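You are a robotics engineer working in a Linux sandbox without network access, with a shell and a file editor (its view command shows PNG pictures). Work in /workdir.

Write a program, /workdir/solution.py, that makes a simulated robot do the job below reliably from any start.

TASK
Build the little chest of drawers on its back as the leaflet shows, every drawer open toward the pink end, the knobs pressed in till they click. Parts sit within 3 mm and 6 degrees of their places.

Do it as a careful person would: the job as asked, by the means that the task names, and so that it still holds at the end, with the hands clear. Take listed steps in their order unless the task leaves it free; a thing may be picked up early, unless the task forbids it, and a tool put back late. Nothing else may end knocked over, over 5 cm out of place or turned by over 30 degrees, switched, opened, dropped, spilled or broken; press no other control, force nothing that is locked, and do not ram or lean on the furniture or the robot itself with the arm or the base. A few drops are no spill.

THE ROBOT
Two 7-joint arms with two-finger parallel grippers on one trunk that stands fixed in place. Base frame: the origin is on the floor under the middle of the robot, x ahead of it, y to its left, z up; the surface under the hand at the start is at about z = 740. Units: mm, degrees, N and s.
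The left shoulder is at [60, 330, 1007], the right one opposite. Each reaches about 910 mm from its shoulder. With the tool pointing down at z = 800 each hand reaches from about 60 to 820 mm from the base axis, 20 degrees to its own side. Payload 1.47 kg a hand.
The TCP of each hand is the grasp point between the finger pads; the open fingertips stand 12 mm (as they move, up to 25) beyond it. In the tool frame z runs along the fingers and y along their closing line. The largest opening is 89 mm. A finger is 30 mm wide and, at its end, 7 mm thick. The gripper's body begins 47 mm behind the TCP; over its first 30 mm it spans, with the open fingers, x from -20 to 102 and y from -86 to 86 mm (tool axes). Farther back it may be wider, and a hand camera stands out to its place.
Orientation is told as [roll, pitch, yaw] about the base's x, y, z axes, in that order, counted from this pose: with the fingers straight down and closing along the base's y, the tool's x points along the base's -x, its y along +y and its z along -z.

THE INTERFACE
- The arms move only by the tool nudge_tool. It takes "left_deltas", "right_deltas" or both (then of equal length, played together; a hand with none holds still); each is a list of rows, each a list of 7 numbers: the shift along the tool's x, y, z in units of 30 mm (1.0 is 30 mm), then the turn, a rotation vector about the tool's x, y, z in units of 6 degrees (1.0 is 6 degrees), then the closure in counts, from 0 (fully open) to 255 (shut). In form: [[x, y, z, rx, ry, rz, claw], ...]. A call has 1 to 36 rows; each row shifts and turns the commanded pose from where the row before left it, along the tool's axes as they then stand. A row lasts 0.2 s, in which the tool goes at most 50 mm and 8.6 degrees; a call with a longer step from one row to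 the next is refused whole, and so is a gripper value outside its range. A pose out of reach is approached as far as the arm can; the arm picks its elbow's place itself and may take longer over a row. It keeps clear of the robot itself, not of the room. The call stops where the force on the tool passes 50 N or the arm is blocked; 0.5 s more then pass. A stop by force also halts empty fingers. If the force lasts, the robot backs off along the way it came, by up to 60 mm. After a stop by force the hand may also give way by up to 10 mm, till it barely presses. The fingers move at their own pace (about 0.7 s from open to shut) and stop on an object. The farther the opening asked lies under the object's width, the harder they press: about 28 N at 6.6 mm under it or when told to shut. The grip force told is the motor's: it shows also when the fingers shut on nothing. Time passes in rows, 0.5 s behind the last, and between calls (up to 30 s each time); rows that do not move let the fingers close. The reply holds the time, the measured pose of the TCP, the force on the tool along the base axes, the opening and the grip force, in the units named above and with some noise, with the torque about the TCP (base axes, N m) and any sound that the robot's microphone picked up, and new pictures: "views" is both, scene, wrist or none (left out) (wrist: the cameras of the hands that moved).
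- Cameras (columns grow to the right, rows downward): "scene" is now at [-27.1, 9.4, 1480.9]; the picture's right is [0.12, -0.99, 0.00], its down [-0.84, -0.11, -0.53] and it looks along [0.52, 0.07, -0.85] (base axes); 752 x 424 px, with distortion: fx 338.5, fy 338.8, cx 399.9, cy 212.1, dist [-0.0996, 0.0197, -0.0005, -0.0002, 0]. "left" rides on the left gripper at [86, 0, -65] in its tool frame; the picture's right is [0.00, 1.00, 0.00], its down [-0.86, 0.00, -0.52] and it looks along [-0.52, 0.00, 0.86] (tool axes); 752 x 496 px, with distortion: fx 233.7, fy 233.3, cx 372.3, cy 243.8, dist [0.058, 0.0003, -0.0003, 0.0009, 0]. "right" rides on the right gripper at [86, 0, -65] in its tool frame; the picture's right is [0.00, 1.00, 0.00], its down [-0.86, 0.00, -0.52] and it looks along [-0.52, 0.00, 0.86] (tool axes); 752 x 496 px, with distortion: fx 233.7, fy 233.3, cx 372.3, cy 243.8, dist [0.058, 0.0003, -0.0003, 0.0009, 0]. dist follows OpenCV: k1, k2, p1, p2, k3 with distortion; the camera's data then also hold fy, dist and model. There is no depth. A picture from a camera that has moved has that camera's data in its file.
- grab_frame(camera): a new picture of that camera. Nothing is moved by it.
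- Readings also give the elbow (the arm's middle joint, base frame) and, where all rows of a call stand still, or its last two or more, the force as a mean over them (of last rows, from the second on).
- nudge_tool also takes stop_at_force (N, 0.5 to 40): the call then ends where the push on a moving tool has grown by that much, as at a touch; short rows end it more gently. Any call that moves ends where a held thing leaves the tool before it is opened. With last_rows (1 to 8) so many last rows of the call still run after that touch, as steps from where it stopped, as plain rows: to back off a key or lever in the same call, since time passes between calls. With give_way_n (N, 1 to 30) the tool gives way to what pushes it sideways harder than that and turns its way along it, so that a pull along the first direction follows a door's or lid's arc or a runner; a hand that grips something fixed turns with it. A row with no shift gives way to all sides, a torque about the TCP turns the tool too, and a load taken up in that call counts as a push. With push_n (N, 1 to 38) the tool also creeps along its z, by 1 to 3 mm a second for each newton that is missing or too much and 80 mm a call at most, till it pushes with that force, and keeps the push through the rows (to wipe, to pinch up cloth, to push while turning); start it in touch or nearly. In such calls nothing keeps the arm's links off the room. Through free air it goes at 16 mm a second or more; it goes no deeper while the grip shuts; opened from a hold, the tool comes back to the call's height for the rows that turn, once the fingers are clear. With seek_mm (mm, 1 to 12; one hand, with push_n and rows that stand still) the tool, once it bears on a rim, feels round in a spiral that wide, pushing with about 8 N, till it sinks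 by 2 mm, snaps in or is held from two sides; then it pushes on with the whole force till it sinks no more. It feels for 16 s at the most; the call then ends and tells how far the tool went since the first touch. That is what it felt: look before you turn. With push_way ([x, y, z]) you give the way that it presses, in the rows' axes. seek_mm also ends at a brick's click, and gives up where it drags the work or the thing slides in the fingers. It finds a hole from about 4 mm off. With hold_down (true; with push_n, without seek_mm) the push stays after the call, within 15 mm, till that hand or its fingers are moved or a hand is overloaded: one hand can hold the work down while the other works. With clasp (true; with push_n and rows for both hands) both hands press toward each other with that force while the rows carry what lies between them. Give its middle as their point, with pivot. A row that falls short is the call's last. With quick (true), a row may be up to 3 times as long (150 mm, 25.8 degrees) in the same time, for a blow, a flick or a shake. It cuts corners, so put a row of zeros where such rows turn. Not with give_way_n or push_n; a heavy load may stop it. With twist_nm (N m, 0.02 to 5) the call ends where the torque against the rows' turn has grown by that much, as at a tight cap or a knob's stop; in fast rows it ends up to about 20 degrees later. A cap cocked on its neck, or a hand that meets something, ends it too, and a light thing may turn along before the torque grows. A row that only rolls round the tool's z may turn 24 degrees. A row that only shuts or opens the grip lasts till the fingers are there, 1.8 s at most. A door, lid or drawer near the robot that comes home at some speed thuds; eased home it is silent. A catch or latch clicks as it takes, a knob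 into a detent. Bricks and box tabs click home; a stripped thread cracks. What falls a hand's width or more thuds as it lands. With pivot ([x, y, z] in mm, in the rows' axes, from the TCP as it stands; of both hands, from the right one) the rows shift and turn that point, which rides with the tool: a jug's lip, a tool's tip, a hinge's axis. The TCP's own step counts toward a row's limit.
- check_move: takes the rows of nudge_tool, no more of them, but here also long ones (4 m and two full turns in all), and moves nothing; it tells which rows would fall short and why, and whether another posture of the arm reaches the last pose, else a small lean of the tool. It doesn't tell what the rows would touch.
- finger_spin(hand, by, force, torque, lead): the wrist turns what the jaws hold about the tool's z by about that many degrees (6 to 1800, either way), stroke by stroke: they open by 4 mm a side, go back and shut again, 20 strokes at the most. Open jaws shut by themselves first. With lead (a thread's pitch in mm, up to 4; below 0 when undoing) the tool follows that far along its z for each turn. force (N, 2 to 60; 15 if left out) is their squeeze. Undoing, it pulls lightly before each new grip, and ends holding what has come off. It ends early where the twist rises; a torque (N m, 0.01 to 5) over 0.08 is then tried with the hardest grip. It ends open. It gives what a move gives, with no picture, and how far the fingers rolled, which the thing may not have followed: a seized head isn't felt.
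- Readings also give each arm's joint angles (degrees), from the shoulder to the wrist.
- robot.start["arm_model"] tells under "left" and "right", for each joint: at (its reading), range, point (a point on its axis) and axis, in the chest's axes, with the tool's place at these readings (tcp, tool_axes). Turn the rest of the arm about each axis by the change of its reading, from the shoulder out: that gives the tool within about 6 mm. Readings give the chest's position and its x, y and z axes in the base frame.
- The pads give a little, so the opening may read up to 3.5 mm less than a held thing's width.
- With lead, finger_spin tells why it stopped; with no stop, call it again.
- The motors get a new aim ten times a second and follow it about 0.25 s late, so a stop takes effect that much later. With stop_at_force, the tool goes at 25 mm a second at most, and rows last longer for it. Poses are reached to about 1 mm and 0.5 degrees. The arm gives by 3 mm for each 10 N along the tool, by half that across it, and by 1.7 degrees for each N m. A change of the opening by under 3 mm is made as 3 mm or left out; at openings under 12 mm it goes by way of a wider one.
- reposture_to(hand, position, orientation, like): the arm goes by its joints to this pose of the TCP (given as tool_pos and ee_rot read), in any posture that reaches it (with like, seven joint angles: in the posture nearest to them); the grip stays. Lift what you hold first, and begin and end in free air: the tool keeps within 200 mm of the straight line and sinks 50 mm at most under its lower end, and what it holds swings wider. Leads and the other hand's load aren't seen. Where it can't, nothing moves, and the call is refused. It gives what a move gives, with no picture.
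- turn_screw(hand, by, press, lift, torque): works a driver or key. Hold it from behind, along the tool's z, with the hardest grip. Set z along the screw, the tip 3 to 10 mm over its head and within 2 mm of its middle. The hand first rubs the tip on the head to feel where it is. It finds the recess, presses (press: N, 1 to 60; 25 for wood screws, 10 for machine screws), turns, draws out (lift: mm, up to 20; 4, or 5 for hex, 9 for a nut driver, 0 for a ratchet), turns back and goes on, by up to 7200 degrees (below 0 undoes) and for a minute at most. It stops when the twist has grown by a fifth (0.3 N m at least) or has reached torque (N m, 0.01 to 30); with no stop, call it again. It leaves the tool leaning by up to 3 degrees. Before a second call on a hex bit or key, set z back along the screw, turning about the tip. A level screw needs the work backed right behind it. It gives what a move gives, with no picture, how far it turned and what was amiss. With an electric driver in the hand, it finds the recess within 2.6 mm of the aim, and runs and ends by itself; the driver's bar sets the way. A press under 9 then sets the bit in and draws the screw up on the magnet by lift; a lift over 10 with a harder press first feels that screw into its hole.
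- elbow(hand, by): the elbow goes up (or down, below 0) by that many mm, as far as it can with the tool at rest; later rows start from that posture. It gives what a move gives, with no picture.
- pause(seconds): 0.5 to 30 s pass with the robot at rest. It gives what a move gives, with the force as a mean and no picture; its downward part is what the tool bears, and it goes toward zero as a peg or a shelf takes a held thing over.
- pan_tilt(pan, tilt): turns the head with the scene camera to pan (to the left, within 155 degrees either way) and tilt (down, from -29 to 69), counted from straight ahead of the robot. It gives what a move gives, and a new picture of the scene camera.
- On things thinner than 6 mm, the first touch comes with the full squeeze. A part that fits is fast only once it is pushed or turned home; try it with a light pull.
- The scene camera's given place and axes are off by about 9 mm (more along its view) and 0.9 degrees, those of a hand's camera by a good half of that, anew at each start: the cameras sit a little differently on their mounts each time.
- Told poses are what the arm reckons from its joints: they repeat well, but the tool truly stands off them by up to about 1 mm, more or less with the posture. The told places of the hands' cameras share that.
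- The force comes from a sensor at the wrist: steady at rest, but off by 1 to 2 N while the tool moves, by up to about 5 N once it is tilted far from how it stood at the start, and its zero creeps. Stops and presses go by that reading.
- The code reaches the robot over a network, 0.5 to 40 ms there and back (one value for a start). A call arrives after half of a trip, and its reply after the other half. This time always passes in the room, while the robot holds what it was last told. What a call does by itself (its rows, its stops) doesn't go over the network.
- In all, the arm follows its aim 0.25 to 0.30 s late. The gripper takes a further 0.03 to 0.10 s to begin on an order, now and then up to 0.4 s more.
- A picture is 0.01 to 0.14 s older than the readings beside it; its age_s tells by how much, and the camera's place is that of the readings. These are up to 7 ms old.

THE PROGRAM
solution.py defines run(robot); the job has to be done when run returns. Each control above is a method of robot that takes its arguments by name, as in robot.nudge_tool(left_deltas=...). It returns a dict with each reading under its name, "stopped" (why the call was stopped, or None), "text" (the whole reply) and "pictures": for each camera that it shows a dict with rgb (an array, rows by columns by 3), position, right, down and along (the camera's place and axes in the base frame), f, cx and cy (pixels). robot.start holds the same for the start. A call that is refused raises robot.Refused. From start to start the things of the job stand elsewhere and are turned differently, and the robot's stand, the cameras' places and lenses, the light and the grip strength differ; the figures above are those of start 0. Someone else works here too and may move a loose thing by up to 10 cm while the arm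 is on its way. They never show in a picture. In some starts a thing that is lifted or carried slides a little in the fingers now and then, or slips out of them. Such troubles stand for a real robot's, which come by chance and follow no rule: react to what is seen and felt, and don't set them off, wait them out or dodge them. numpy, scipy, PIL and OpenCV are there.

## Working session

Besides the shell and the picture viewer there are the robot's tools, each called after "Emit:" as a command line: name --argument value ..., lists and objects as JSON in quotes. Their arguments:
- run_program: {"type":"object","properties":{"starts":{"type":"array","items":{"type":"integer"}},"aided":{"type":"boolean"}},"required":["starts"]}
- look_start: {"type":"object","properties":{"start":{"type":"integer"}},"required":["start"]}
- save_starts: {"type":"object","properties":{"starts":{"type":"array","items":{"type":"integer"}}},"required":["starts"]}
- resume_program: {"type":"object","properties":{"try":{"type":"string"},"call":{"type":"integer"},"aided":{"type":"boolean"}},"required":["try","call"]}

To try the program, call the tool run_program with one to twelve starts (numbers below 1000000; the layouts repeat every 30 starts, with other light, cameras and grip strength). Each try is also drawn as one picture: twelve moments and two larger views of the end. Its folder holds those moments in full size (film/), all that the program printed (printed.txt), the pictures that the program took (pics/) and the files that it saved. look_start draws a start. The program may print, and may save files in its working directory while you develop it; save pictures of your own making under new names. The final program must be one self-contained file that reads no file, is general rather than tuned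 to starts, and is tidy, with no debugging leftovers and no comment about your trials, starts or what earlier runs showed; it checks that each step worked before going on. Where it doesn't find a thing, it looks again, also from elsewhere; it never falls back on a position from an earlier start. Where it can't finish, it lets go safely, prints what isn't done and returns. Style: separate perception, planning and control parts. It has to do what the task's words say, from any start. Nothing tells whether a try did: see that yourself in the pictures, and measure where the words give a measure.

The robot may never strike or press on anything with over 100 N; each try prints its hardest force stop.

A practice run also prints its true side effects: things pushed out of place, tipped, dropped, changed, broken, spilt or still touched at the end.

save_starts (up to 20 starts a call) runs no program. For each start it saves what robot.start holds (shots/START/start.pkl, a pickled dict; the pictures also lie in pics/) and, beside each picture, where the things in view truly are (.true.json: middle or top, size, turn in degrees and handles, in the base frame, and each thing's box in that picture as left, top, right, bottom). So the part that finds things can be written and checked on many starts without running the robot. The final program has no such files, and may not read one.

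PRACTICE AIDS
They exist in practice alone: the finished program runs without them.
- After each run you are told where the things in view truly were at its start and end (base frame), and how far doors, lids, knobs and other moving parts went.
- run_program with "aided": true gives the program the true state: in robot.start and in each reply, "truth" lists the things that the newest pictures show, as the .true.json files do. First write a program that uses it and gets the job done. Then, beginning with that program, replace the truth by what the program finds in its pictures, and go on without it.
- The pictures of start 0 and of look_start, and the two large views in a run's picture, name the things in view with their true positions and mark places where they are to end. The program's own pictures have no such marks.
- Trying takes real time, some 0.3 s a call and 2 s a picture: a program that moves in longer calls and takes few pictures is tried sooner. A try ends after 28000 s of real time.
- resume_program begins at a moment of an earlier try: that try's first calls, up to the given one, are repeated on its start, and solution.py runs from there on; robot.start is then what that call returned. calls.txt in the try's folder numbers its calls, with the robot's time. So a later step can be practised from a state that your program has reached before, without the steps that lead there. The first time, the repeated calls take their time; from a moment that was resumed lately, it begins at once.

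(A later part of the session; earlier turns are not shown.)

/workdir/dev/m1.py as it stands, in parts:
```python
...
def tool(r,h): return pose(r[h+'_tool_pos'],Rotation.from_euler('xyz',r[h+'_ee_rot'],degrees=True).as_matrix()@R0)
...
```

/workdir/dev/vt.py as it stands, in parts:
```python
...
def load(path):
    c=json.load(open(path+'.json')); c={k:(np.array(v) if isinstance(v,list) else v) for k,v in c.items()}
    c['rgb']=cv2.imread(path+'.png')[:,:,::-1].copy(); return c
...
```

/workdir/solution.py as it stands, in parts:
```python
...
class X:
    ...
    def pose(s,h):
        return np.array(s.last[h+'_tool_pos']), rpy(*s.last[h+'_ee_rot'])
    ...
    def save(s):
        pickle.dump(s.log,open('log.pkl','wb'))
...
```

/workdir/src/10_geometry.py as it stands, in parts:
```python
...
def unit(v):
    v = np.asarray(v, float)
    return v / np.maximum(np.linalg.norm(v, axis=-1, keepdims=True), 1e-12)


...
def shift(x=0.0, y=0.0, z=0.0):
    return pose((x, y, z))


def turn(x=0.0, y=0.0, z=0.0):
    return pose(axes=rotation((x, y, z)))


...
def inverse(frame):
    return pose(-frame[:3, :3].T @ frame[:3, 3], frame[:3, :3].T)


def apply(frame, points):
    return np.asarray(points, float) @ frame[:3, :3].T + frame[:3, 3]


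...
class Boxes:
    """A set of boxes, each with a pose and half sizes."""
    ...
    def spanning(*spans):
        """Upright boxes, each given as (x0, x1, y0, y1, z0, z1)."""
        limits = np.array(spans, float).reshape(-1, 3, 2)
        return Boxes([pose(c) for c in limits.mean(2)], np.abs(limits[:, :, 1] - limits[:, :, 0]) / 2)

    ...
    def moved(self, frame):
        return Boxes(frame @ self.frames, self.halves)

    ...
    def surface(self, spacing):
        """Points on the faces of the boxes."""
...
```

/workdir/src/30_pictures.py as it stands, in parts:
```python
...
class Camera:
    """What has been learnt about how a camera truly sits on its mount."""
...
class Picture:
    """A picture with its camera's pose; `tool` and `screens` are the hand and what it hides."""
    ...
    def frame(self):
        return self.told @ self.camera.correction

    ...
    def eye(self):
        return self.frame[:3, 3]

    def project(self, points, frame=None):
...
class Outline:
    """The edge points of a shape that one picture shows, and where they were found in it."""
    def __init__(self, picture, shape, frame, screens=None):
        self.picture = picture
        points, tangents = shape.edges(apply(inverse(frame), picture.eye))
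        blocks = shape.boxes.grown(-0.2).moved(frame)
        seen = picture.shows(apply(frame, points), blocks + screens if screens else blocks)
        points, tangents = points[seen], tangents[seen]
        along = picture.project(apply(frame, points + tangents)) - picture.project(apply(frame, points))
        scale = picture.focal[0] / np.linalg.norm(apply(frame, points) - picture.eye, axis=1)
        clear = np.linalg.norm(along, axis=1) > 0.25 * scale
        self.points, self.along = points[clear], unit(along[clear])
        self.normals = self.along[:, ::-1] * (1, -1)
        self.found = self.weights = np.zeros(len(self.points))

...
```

View /workdir/v/a.png

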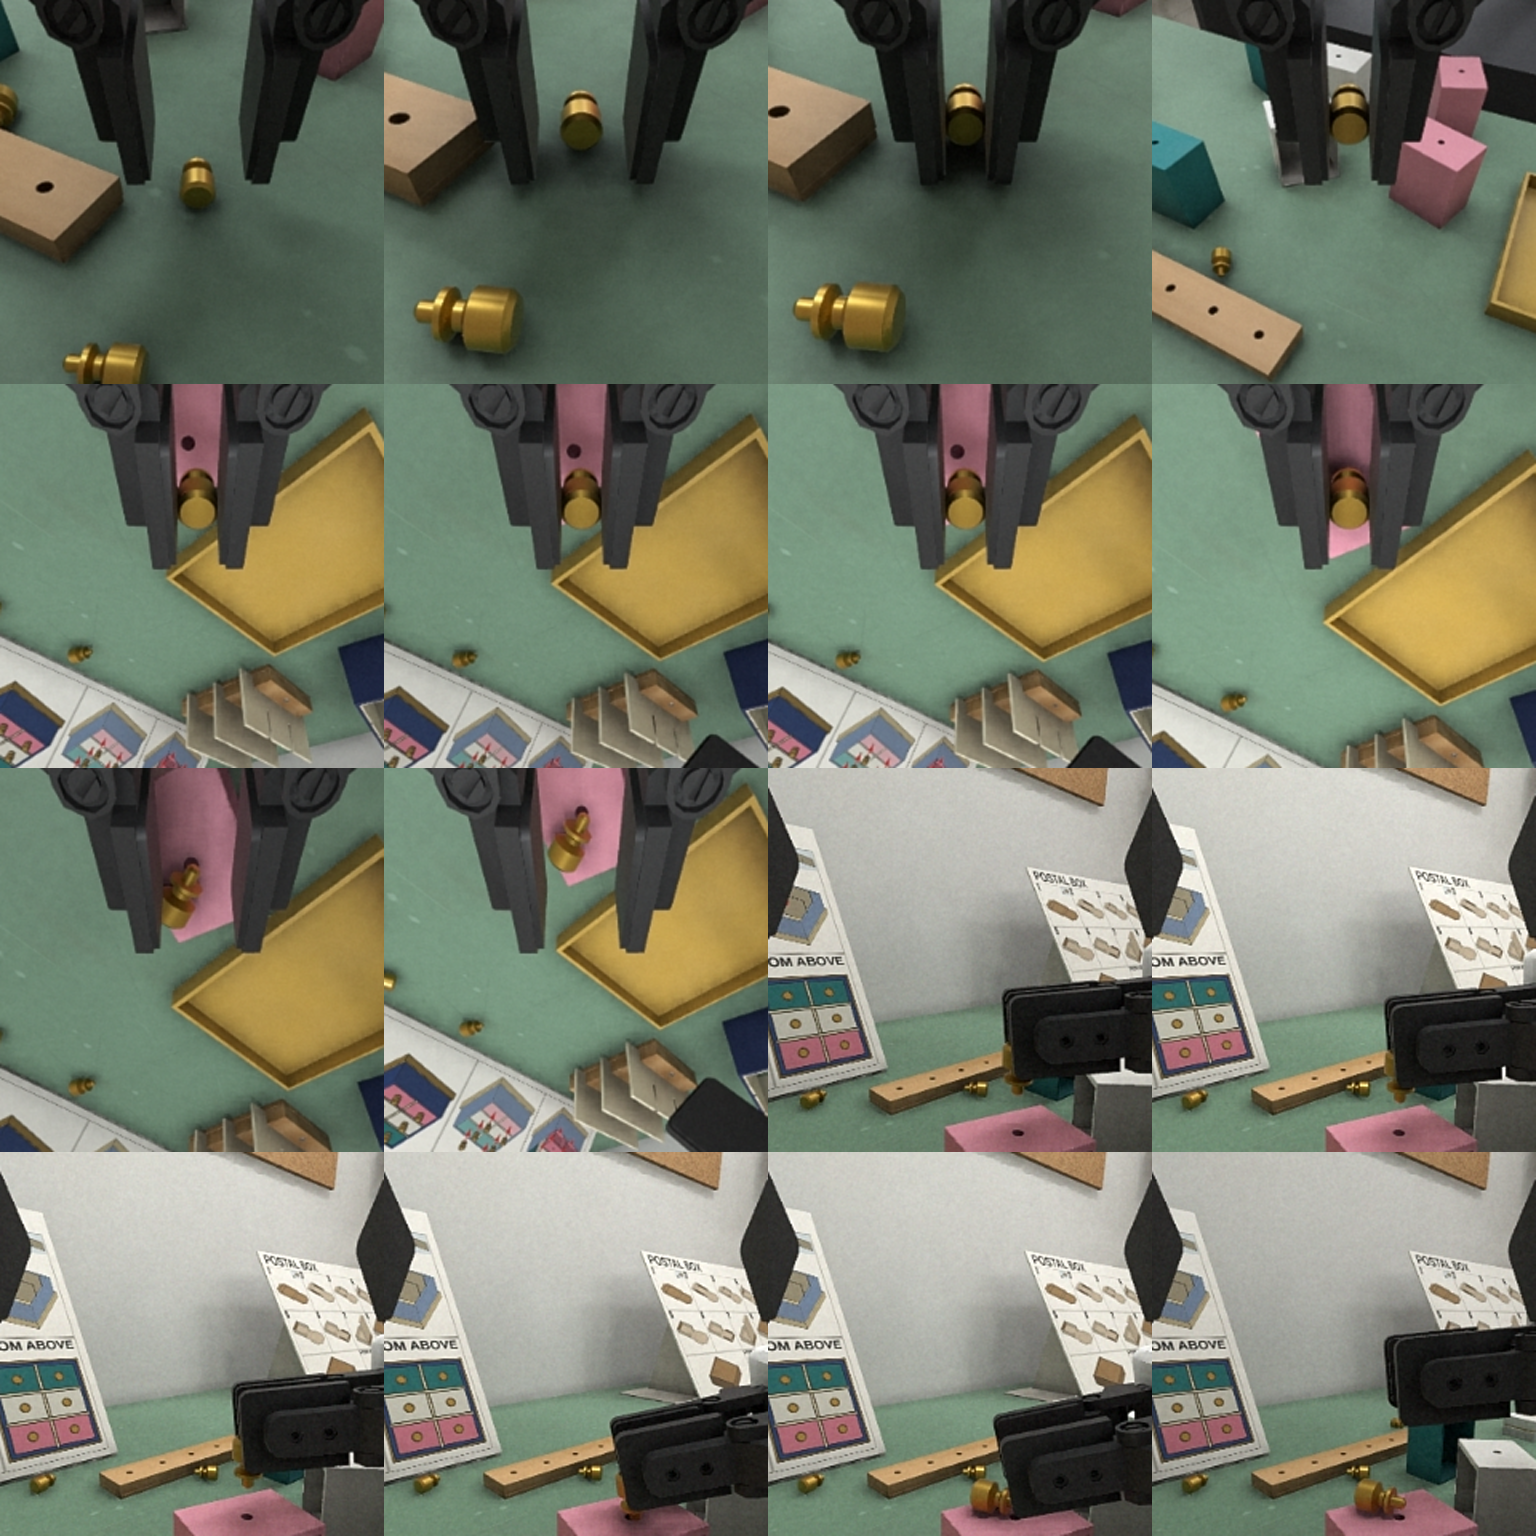

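```bash
cd /workdir
cat > src/20_models.py <<'E'

# ======================================================================================
# Models: the parts of the kit, the gripper and the arm
# ======================================================================================

TABLE = 740.0            # height of the work surface
DEPTH = 60.0             # height of the sleeve, the dividers and the drawers
FLOOR = 3.0              # thickness of the back's floor
RACK_FLOOR = 6.0         # the dividers stand this far over the table in their rack
COLUMN, ROW = 29.5, 43.0  # the cells' middles lie at +-COLUMN, and at 0 and +-ROW
ROWS = {"pink": -ROW, "white": 0.0, "teal": ROW}    # drawers open toward -y, the pink end
HOLE = 2.5               # radius of a drawer's hole

# A knob as (height, radius) pairs, from the head's top to the peg's tip; the head's middle is at 0.
KNOB_PROFILE = np.array([(4.5, 6.0), (3.5, 7.0), (-4.5, 7.0), (-6.3, 3.2), (-9.5, 3.2), (-9.5, 5.3), (-11.5, 5.3),
                         (-11.5, 2.1), (-16.7, 2.1), (-17.5, 1.4)])
KNOB_RADIUS, KNOB_TOP, KNOB_COLLAR, KNOB_TIP = 7.0, 4.5, 11.5, 17.5


def loop(a, b, z):
    corners = [(a, b, z), (-a, b, z), (-a, -b, z), (a, -b, z)]
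    return list(zip(corners, corners[1:] + corners[:1]))


def posts(a, b, z0, z1):
    return [((i * a, j * b, z0), (i * a, j * b, z1)) for i in (1, -1) for j in (1, -1)]


def wire_box(a, b, z0, z1):
    return loop(a, b, z0) + loop(a, b, z1) + posts(a, b, z0, z1)


def walls(a, b, inner_a, inner_b, z0, z1):
    return Boxes.spanning((inner_a, a, -b, b, z0, z1), (-a, -inner_a, -b, b, z0, z1),
                          (-a, a, inner_b, b, z0, z1), (-a, a, -b, -inner_b, z0, z1))


class Shape:
    """A part's solid, as boxes, and its straight edges, as points with their directions."""

    def __init__(self, boxes, lines, spacing=3.0):
        self.boxes = boxes
        self.skin = boxes.surface(12.0)
        self.points, self.tangents = np.zeros((0, 3)), np.zeros((0, 3))
        for start, end in np.array(lines, float).reshape(-1, 2, 3):
            length, way = np.linalg.norm(end - start), unit(end - start)
            count = max(1, int((length - 3) / spacing))
            steps = 1.5 + (np.arange(count) + 0.5) / count * (length - 3)
            self.points = np.vstack([self.points, start + steps[:, None] * way])
            self.tangents = np.vstack([self.tangents, np.tile(way, (count, 1))])


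def back_shape():
    boxes = walls(65.9, 71.5, 63.1, 68.7, 0, 16) + Boxes.spanning((-65.9, 65.9, -71.5, 71.5, 0, FLOOR))
    return Shape(boxes, wire_box(65.9, 71.5, 0, 16) + loop(63.1, 68.7, 16) + loop(63.1, 68.7, FLOOR))


def sleeve_shape():
    """A blue wall, lined with panels; the gaps between the panels are the grooves."""
    boxes, lines = walls(62.45, 68, 59.45, 65, 0, DEPTH), wire_box(62.45, 68, 0, DEPTH)
    for side in (1, -1):
        panels = [(side * 59.45, side * 57.6, a, b) for a, b in ((-65, -23.6), (-19.4, 19.4), (23.6, 65))]
        panels += [(a, b, side * 65, side * 63.15) for a, b in ((-57.6, -2.1), (2.1, 57.6))]
        for x0, x1, y0, y1 in panels:
            boxes += Boxes.spanning((x0, x1, y0, y1, 0, DEPTH))
            lengthwise = abs(y1 - y0) > abs(x1 - x0)
            outer, inner = (((x0, y0), (x0, y1)), ((x1, y0), (x1, y1))) if lengthwise else \
                (((x0, y0), (x1, y0)), ((x0, y1), (x1, y1)))
            lines += [[(*p, z) for p in ends] for ends, z in ((outer, DEPTH), (inner, DEPTH), (inner, 0))]
            lines += [((*p, 0), (*p, DEPTH)) for p in inner if min(abs(p[0]), abs(p[1])) < 30]
    return Shape(boxes, lines)


def divider_shape(length, slots, slot_span):
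    """A board along x with slots at the given places, each over the given heights."""
    half, (z0, z1) = length / 2, slot_span
    cuts = [-half] + [s + d for s in slots for d in (-2.1, 2.1)] + [half]
    open_z, shut_z = (DEPTH, 0) if z1 == DEPTH else (0, DEPTH)
    boxes = Boxes.spanning((-half, half, -1.5, 1.5, shut_z, z0 + z1 - open_z))
    lines = posts(half, 1.5, 0, DEPTH) + [((-half, y, shut_z), (half, y, shut_z)) for y in (-1.5, 1.5)]
    lines += [((x, -1.5, z), (x, 1.5, z)) for x in (-half, half) for z in (0, DEPTH)] * 4
    for a, b in zip(cuts[::2], cuts[1::2]):
        boxes += Boxes.spanning((a, b, -1.5, 1.5, z0, z1))
        lines += [((a, y, open_z), (b, y, open_z)) for y in (-1.5, 1.5)]
    lines += [((x, y, z0 + 3), (x, y, z1 - 3)) for x in cuts[1:-1] for y in (-1.5, 1.5)]
    return Shape(boxes, lines)


def drawer_shape():
    """A box that stands on its rear end, with its knob hole on top and its open side toward -y."""
    wall, front = 2.0, 4.0
    a, b = 27.0, 19.0
    boxes = Boxes.spanning((-a, a, -b, b, DEPTH - front, DEPTH), (-a, a, -b, b, 0, wall), (-a, a, b - wall, b, 0, DEPTH),
                           (-a, wall - a, -b, b, 0, DEPTH), (a - wall, a, -b, b, 0, DEPTH))
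    mouth = [(a - wall, -b, wall), (a - wall, -b, DEPTH - front), (wall - a, -b, DEPTH - front), (wall - a, -b, wall)]
    return Shape(boxes, wire_box(a, b, 0, DEPTH) + list(zip(mouth, mouth[1:] + mouth[:1])), 2.0)


SHAPES = {
    "back": back_shape(),
    "sleeve": sleeve_shape(),
    "long divider": divider_shape(129, (-ROW / 2, ROW / 2), (DEPTH / 2, DEPTH)),
    "cross divider": divider_shape(118, (0,), (0, DEPTH / 2)),
    "drawer": drawer_shape(),
    "knob": Shape(Boxes.spanning((-7, 7, -7, 7, -4.5, 4.5), (-5, 5, -5, 5, -11.5, -4.5), (-2, 2, -2, 2, -17.5, -11.5)),
                  []),
}

WIDEST = 89.0


def fingertip(opening):
    """How far the fingertips stand beyond the TCP."""
    return float(np.interp(opening, (0, 14, 19, 33, 47, 68, 89), (24.2, 25, 25, 24.5, 23, 18.9, 12)))


def finger_boxes(opening):
    """The pads, their brackets and their links, in the tool's axes."""
    tip, inner = fingertip(opening), opening / 2
    spans = [(-15, 15, inner, inner + 7, tip - 45, tip), (-8.5, 8.5, inner + 7, inner + 13, tip - 45, tip - 7),
             (-15, 15, inner, inner + 18, tip - 62, tip - 42), (-9, 9, inner, 56 + 0.34 * opening, -95, tip - 62)]
    return Boxes.spanning(*[(x0, x1, s * y0, s * y1, z0, z1) for x0, x1, y0, y1, z0, z1 in spans for s in (1, -1)])


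PALM = Boxes.spanning((-23, 23, -50, 50, -80, -47), (-38, 38, -52, 52, -175, -80), (-57, -30, -17, 17, -127, -73))
CAMERA_BODY = Boxes.spanning((70, 104, -18, 18, -100, -58), (35, 75, -6, 6, -125, -85))

# Balls that cover the arm: (joint that carries it, x, y and z from the shoulder with all joints at zero, radius)
ARM_BALLS = np.array([(2, 0, 0, 130, 66), (3, 10, 0, 220, 62), (3, 52, 25, 293, 62), (4, 52, -25, 293, 62),
                      (4, 10, 0, 365, 55), (5, -25, 0, 440, 48), (5, -25, 0, 510, 52), (5, -25, 20, 575, 52),
                      (5, -25, 30, 635, 48), (6, -25, -20, 635, 50), (6, -101, 0, 635, 52), (6, -101, 0, 690, 44)], float)


class Arm:
    """Kinematics of a seven-joint arm with a spherical shoulder and an offset wrist."""

    def __init__(self, model, chest):
        self.limits = np.array(model["range"], float)
        link, points, axes = np.eye(4), [], []
        for at, point, axis in zip(model["at"], np.array(model["point"]), unit(model["axis"])):
            points.append(apply(link, point))
            axes.append(link[:3, :3] @ axis)
            link = link @ pose(point) @ turn(*(-at * axis)) @ pose(-point)
        self.shoulder = apply(chest, points[0])
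        self.signs = np.sign([axis[2 - k % 2] for k, axis in enumerate(axes)])
        self.points = (np.array(points) - points[0]) * (1, 0, 1)
        self.tool = pose((apply(link, model["tcp"]) - points[0]) * (1, 0, 1), np.diag([-1.0, -1.0, 1.0]))

    @staticmethod
    def _turns(axis, angles):
        return Rotation.from_euler(axis, np.reshape(angles, (-1, 1)), degrees=True).as_matrix()

    def links(self, joints):
        """For rows of joint angles: how each of the seven links is moved, indexed [link, row]."""
        angles = np.atleast_2d(joints) * self.signs
        link, result = np.tile(pose(self.shoulder), (len(angles), 1, 1)), []
        for k, point in enumerate(self.points):
            step = np.tile(np.eye(4), (len(angles), 1, 1))
            step[:, :3, :3] = self._turns("zy"[k % 2], angles[:, k])
            step[:, :3, 3] = point - step[:, :3, :3] @ point
            link = link @ step
            result.append(link)
        return np.array(result)

    def body(self, joints):
        """For rows of joint angles: the tool's poses and the middles of the arm's balls."""
        links = self.links(joints)
        carriers = links[ARM_BALLS[:, 0].astype(int) - 1]
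        balls = np.einsum("bnij,bj->nbi", carriers[:, :, :3, :3], ARM_BALLS[:, 1:4])
        return links[6] @ self.tool, balls + carriers[:, :, :3, 3].transpose(1, 0, 2)

    def postures(self, tool, margin=8.0):
        """All joint angles that reach the pose, taken along the last joint's range."""
        last = np.arange(-170.0, 170.1, 1.0)
        hand = tool[:3, :3] @ self.tool[:3, :3].T @ self._turns("z", -last)
        elbow, forearm = self.points[3], self.points[5] - self.points[3]
        wrist = tool[:3, 3] - self.shoulder - hand @ (self.tool[:3, 3] - self.points[5])
        cosine = ((wrist ** 2).sum(1) - elbow @ elbow - forearm @ forearm) / (
            2 * np.linalg.norm(elbow) * np.linalg.norm(forearm))
        bend = np.degrees(np.arccos(np.clip(cosine, -1, 1)) + math.atan2(elbow[0], elbow[2])
                          - math.atan2(forearm[0], forearm[2]))
        bent = self._turns("y", bend)
        line, shaft = unit(elbow + bent @ forearm), bent[:, :, 2]
        lean = (line * shaft).sum(1, keepdims=True)
        aside = unit(shaft - lean * line)
        aim, hinge = unit(wrist), hand[:, :, 1]
        share = (aim * hinge).sum(1, keepdims=True)
        across = unit(hinge - share * aim)
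        swing = -lean * share / np.sqrt(np.maximum((1 - lean ** 2) * (1 - share ** 2), 1e-12))
        usable = (np.abs(cosine) < 0.96) & (np.abs(swing[:, 0]) < 1)
        found = []
        for side, flip in itertools.product((1, -1), (1, -1)):
            out = swing * across + side * np.sqrt(np.maximum(1 - swing ** 2, 0)) * np.cross(aim, across)
            upper = np.stack([aim, out, np.cross(aim, out)], 2) @ np.stack([line, aside, np.cross(line, aside)], 1)
            rest = (upper @ bent).transpose(0, 2, 1) @ hand
            angles = np.degrees([np.arctan2(flip * upper[:, 1, 2], flip * upper[:, 0, 2]),
                                 flip * np.arccos(np.clip(upper[:, 2, 2], -1, 1)),
                                 np.arctan2(flip * upper[:, 2, 1], -flip * upper[:, 2, 0]), np.radians(bend),
                                 np.arctan2(-rest[:, 0, 1], rest[:, 1, 1]),
                                 np.arctan2(-rest[:, 2, 0], rest[:, 2, 2]), np.radians(last)]).T
            found.append(angles[usable] * self.signs)
        found = np.concatenate(found)
        return found[((found > self.limits[:, 0] + margin) & (found < self.limits[:, 1] - margin)).all(1)]
E
sed -i 's/points, tangents = shape.edges(apply(inverse(frame), picture.eye))/points, tangents = shape.points, shape.tangents/' src/30_pictures.py
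cat > dev/base.py <<'E'
import glob,sys,pickle,json,time,os
os.chdir('/workdir')
for _f in sorted(glob.glob('src/*.py')): exec(compile(open(_f).read(),_f,'exec'))
sys.path.insert(0,'dev'); import vt
np.set_printoptions(suppress=True,precision=2,linewidth=170)
def overlay(p,items,k=2,box=None,gamma=1):
    im=cv2.resize(p.rgb,None,fx=k,fy=k,interpolation=cv2.INTER_CUBIC)
    if gamma!=1: im=(255*(im/255.)**gamma).astype(np.uint8)
    for it in items:
        if isinstance(it,np.ndarray): uv=p.project(it);col=(255,255,0)
        else: o=Outline(p,*it);uv=p.project(apply(it[1],o.points));col=(255,0,0)
        for u in uv: cv2.circle(im,(int(round((u[0]+.5)*k-.5)),int(round((u[1]+.5)*k-.5))),1 if k>2 else 0,col,-1)
    if box: im=im[box[1]*k:box[3]*k,box[0]*k:box[2]*k]
    return im
def box_edges(B,sp=2):
    out=[]
    for F,h in zip(B.frames,B.halves):
        for a,b in np.array(wire_box(h[0],h[1],-h[2],h[2])):
            out.append(apply(F,np.linspace(a,b,int(np.linalg.norm(a-b)/sp)+2)))
    return np.concatenate(out)
def grid(ims,n):
    h=max(i.shape[0] for i in ims);w=max(i.shape[1] for i in ims)
    ims=[np.pad(i,((0,h-i.shape[0]),(0,w-i.shape[1]),(0,0))) for i in ims]
    ims=ims+[ims[0]*0]*(-len(ims)%n)
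    return np.vstack([np.hstack(ims[i:i+n]) for i in range(0,len(ims),n)])
E
cat > dev/t1.py <<'E'
exec(open('dev/base.py').read())
d=pickle.load(open('shots/7/start.pkl','rb'))
R0=np.diag([-1.,1,-1])
for h in ('left','right'):
    A=Arm(d['arm_model'][h],pose(d['chest position']))
    T,b=A.body(d[h+'_joint angles']);print(T[0][:3,3],d[h+'_tool_pos'])
    t=time.time();Q=A.postures(T[0]);print(len(Q),time.time()-t,Q[np.abs(Q-d[h+'_joint angles']).sum(1).argmin()],d[h+'_joint angles'])
    print(np.abs(A.body(Q)[0]-T[0]).max())
# overlays of the gripper and arm
cam=Camera();cam.correction,F=pickle.load(open('/tmp/cal1.pkl','rb'))
MOUNT=pose([85.46,.36,-64.18],np.array([[0,-.856,-.517],[1,0,0],[0,-.517,.856]]))
ims=[]
for n,o in (('117_left',14.1),('103_left',46.7),('093_left',88.9)):
    p=Picture(vt.load('runs/005_start1/pics/'+n),cam);T=p.told@inverse(MOUNT)
    ims.append(overlay(p,[box_edges(finger_boxes(o).moved(T))],2,(200,250,560,496),.5))
A=Arm(d['arm_model']['left'],pose(d['chest position']))
for n,q in (('135_right',[20.7,-4,9.8,116,1.1,68,30]),('139_right',[28.8,-4.3,2.2,116.3,0,67.7,121])):
    p=Picture(vt.load('runs/005_start1/pics/'+n),Camera());T,b=A.body(q)
    im=overlay(p,[box_edges((finger_boxes(14 if n[2]=='5' else 89)+PALM+CAMERA_BODY).moved(T[0]),4)],2,None,.6)
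    for c,r in zip(b[0],ARM_BALLS[:,4]):
        u=p.project(c)*2;cv2.circle(im,(int(u[0]),int(u[1])),int(2*233*r/((c-p.eye)@p.frame[:3,2])),(255,0,0))
    ims.append(im[500:,560:1280])
p=Picture(vt.load('shots/7/pics/000_scene'),Camera());T,b=A.body(d['left_joint angles']);im=overlay(p,[],2)
for c,r in zip(b[0],ARM_BALLS[:,4]):
    u=p.project(c)*2;cv2.circle(im,(int(u[0]),int(u[1])),int(2*p.focal[0]*r/((c-p.eye)@p.frame[:3,2])),(255,0,0))
ims.append(cv2.resize(im[:,:1240],(720,492)))
vt.save('v/a.png',grid(ims,2))
E
python3 dev/t1.py
```

```text
[495.57 348.02 993.49] [495.4, 347.6, 993.4]
282 0.0009987354278564453 [  74.97   66.58 -113.79  115.02   58.24   99.72  132.  ] [74.4, 67.7, -114.2, 114.9, 59.0, 100.7, 131.5]
0.027583977544736626
[ 454.46  -90.15 1002.06] [454.0, -89.9, 1002.0]
224 0.0008144378662109375 [  23.19   -2.8     7.96  114.28    0.42   68.4  -149.  ] [25.6, -2.8, 5.6, 114.3, 0.3, 68.4, -148.9]
0.1805944097947645
```

View /workdir/v/a.png

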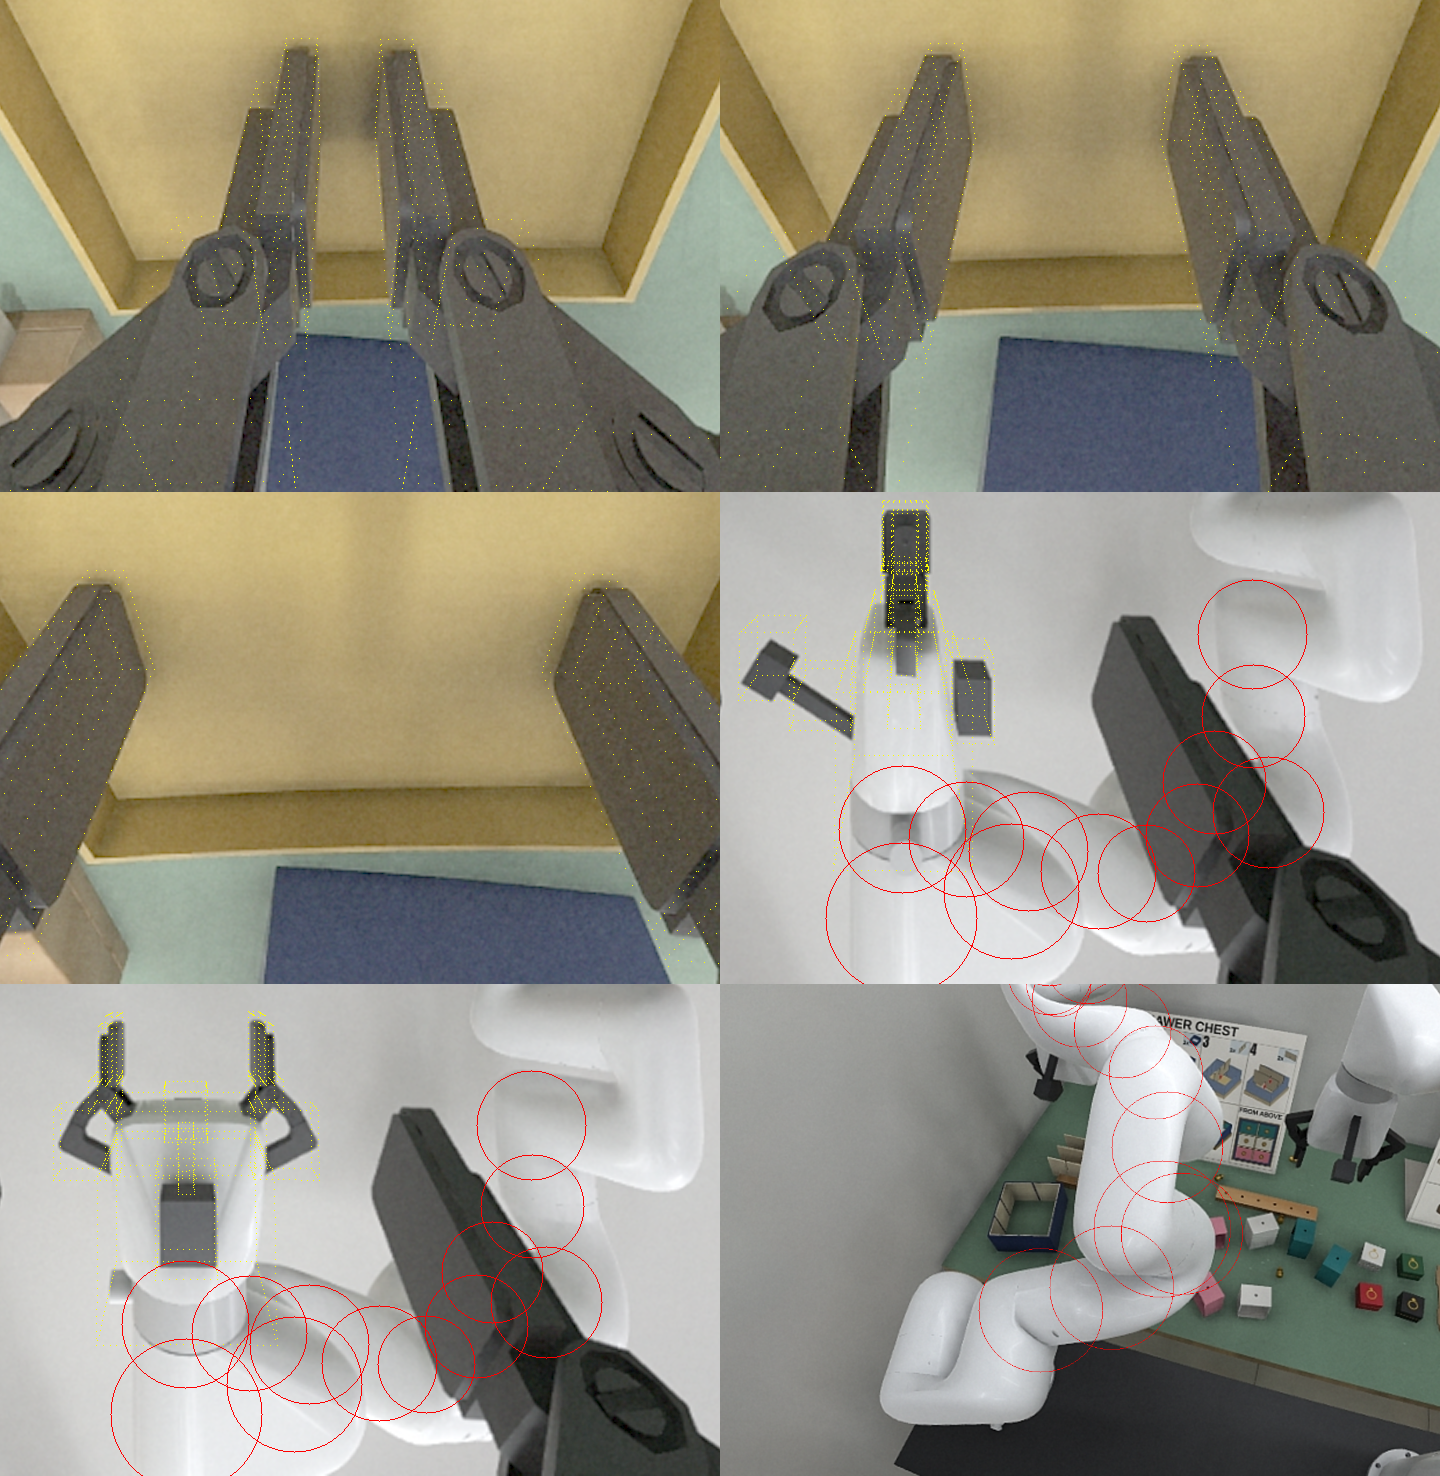

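```bash
cd /workdir && ls -la . src dev runs && cat src/00_head.py src/10_geometry.py
```

```text
.:
total 48
drwxr-xr-x  9 agent agent 4096 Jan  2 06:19 .
drwxr-xr-x 22 root  root  4096 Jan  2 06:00 ..
drwxr-xr-x  2 agent agent 4096 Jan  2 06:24 dev
drwxr-xr-x  2 agent agent 4096 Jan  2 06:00 pics
drwxr-xr-x  6 agent agent 4096 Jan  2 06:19 runs
drwxr-xr-x 32 agent agent 4096 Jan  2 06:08 shots
-rw-r--r--  1 agent agent 6809 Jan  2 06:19 solution.py
drwxr-xr-x  2 agent agent 4096 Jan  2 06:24 src
drwxr-xr-x  3 agent agent 4096 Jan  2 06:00 start0
drwxr-xr-x  2 agent agent 4096 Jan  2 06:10 v

dev:
total 48
drwxr-xr-x 2 agent agent 4096 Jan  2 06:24 .
drwxr-xr-x 9 agent agent 4096 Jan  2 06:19 ..
-rw-r--r-- 1 agent agent 1281 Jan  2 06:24 base.py
-rw-r--r-- 1 agent agent  937 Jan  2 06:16 m1.py
-rw-r--r-- 1 agent agent 3441 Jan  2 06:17 m2.py
-rw-r--r-- 1 agent agent 2694 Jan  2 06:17 m3.py
-rw-r--r-- 1 agent agent 1432 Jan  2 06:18 m4.py
-rw-r--r-- 1 agent agent 2013 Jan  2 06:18 m5.py
-rw-r--r-- 1 agent agent 1728 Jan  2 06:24 t1.py
-rw-r--r-- 1 agent agent  865 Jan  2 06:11 vt.py
-rw-r--r-- 1 agent agent 2597 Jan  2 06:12 xkin.py
-rw-r--r-- 1 agent agent 1592 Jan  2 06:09 xlib.py

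runs:
total 24
drwxr-xr-x 6 agent agent 4096 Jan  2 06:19 .
drwxr-xr-x 9 agent agent 4096 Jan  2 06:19 ..
drwxr-xr-x 3 agent agent 4096 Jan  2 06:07 002_start1
drwxr-xr-x 4 agent agent 4096 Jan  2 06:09 004_start1
drwxr-xr-x 4 agent agent 4096 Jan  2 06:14 005_start1
drwxr-xr-x 4 agent agent 4096 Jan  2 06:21 006_start1

src:
total 40
drwxr-xr-x 2 agent agent  4096 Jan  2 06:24 .
drwxr-xr-x 9 agent agent  4096 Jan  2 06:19 ..
-rw-r--r-- 1 agent agent   437 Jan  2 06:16 00_head.py
-rw-r--r-- 1 agent agent  4043 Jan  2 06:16 10_geometry.py
-rw-r--r-- 1 agent agent 10965 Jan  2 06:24 20_models.py
-rw-r--r-- 1 agent agent  9655 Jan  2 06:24 30_pictures.py
"""Builds the six-drawer chest on its back, as its leaflet shows.

Lengths are in mm and angles in degrees. Poses are 4 x 4 matrices in the robot's base frame.
The file has five parts: geometry, the models of the parts and the robot, perception, planning,
and control, which ends with the job itself.
"""
import itertools
import math

import cv2
import numpy as np
from scipy import ndimage
from scipy.spatial.transform import Rotation


# ======================================================================================
# Geometry
# ======================================================================================

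UP = np.array([0.0, 0.0, 1.0])


def unit(v):
    v = np.asarray(v, float)
    return v / np.maximum(np.linalg.norm(v, axis=-1, keepdims=True), 1e-12)


def wrap(angle, period=360.0):
    return (angle + period / 2) % period - period / 2


def rotation(vector):
    """The matrix of a rotation vector given in degrees."""
    return cv2.Rodrigues(np.radians(np.asarray(vector, float)))[0]


def rotation_vector(matrix):
    return Rotation.from_matrix(matrix[:3, :3]).as_rotvec(degrees=True)


def pose(position=(0, 0, 0), axes=None):
    result = np.eye(4)
    result[:3, 3] = position
    if axes is not None:
        result[:3, :3] = axes
    return result


def shift(x=0.0, y=0.0, z=0.0):
    return pose((x, y, z))


def turn(x=0.0, y=0.0, z=0.0):
    return pose(axes=rotation((x, y, z)))


def flat_pose(x, y, z, yaw):
    return pose((x, y, z), rotation((0, 0, yaw)))


def twist(values):
    """The pose of three shifts and a rotation vector."""
    return pose(values[:3], rotation(values[3:]))


def inverse(frame):
    return pose(-frame[:3, :3].T @ frame[:3, 3], frame[:3, :3].T)


def apply(frame, points):
    return np.asarray(points, float) @ frame[:3, :3].T + frame[:3, 3]


def yaw_of(frame):
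    return math.degrees(math.atan2(frame[1, 0], frame[0, 0]))


def tilt_of(frame):
    return math.degrees(math.acos(np.clip(frame[2, 2], -1, 1)))


def gap(a, b):
    """Distance and angle between two poses."""
    return np.linalg.norm(a[:3, 3] - b[:3, 3]), np.linalg.norm(rotation_vector(a[:3, :3].T @ b[:3, :3]))


class Boxes:
    """A set of boxes, each with a pose and half sizes."""

    def __init__(self, frames=(), halves=()):
        self.frames = np.array(frames, float).reshape(-1, 4, 4)
        self.halves = np.array(halves, float).reshape(-1, 3)

    @staticmethod
    def spanning(*spans):
        """Upright boxes, each given as (x0, x1, y0, y1, z0, z1)."""
        limits = np.array(spans, float).reshape(-1, 3, 2)
        return Boxes([pose(c) for c in limits.mean(2)], np.abs(limits[:, :, 1] - limits[:, :, 0]) / 2)

    def __add__(self, other):
        return Boxes(np.concatenate([self.frames, other.frames]), np.concatenate([self.halves, other.halves]))

    def moved(self, frame):
        return Boxes(frame @ self.frames, self.halves)

    def grown(self, margin):
        return Boxes(self.frames, np.maximum(self.halves + margin, 0.01))

    def _local(self, points):
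        return (points[None] - self.frames[:, None, :3, 3]) @ self.frames[:, :3, :3]

    def distance(self, points):
        """The distance of each point from the nearest box; below zero inside one."""
        if not len(self.frames):
            return np.full(len(points), np.inf)
        excess = np.abs(self._local(points)) - self.halves[:, None]
        return (np.linalg.norm(np.maximum(excess, 0), axis=2) + np.minimum(excess.max(2), 0)).min(0)

    def hide(self, eye, points):
        """Whether a box lies between the eye and each point."""
        if not len(self.frames):
            return np.zeros(len(points), bool)
        start = self._local(eye[None])
        way = self._local(points) - start
        way[np.abs(way) < 1e-9] = 1e-9
        a, b = (-self.halves[:, None] - start) / way, (self.halves[:, None] - start) / way
        enter, leave = np.minimum(a, b).max(2), np.maximum(a, b).min(2)
        return ((enter < leave) & (enter < 1) & (enter > 0)).any(0)

    def surface(self, spacing):
        """Points on the faces of the boxes."""
        points = []
        for frame, half in zip(self.frames, self.halves):
            ticks = [np.linspace(-h, h, int(math.ceil(2 * h / spacing)) + 1) for h in half]
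            grid = np.stack(np.meshgrid(*ticks, indexing="ij"), -1).reshape(-1, 3)
            points.append(apply(frame, grid[(np.abs(grid) > half - 1e-6).any(1)]))
        return np.concatenate(points)
```

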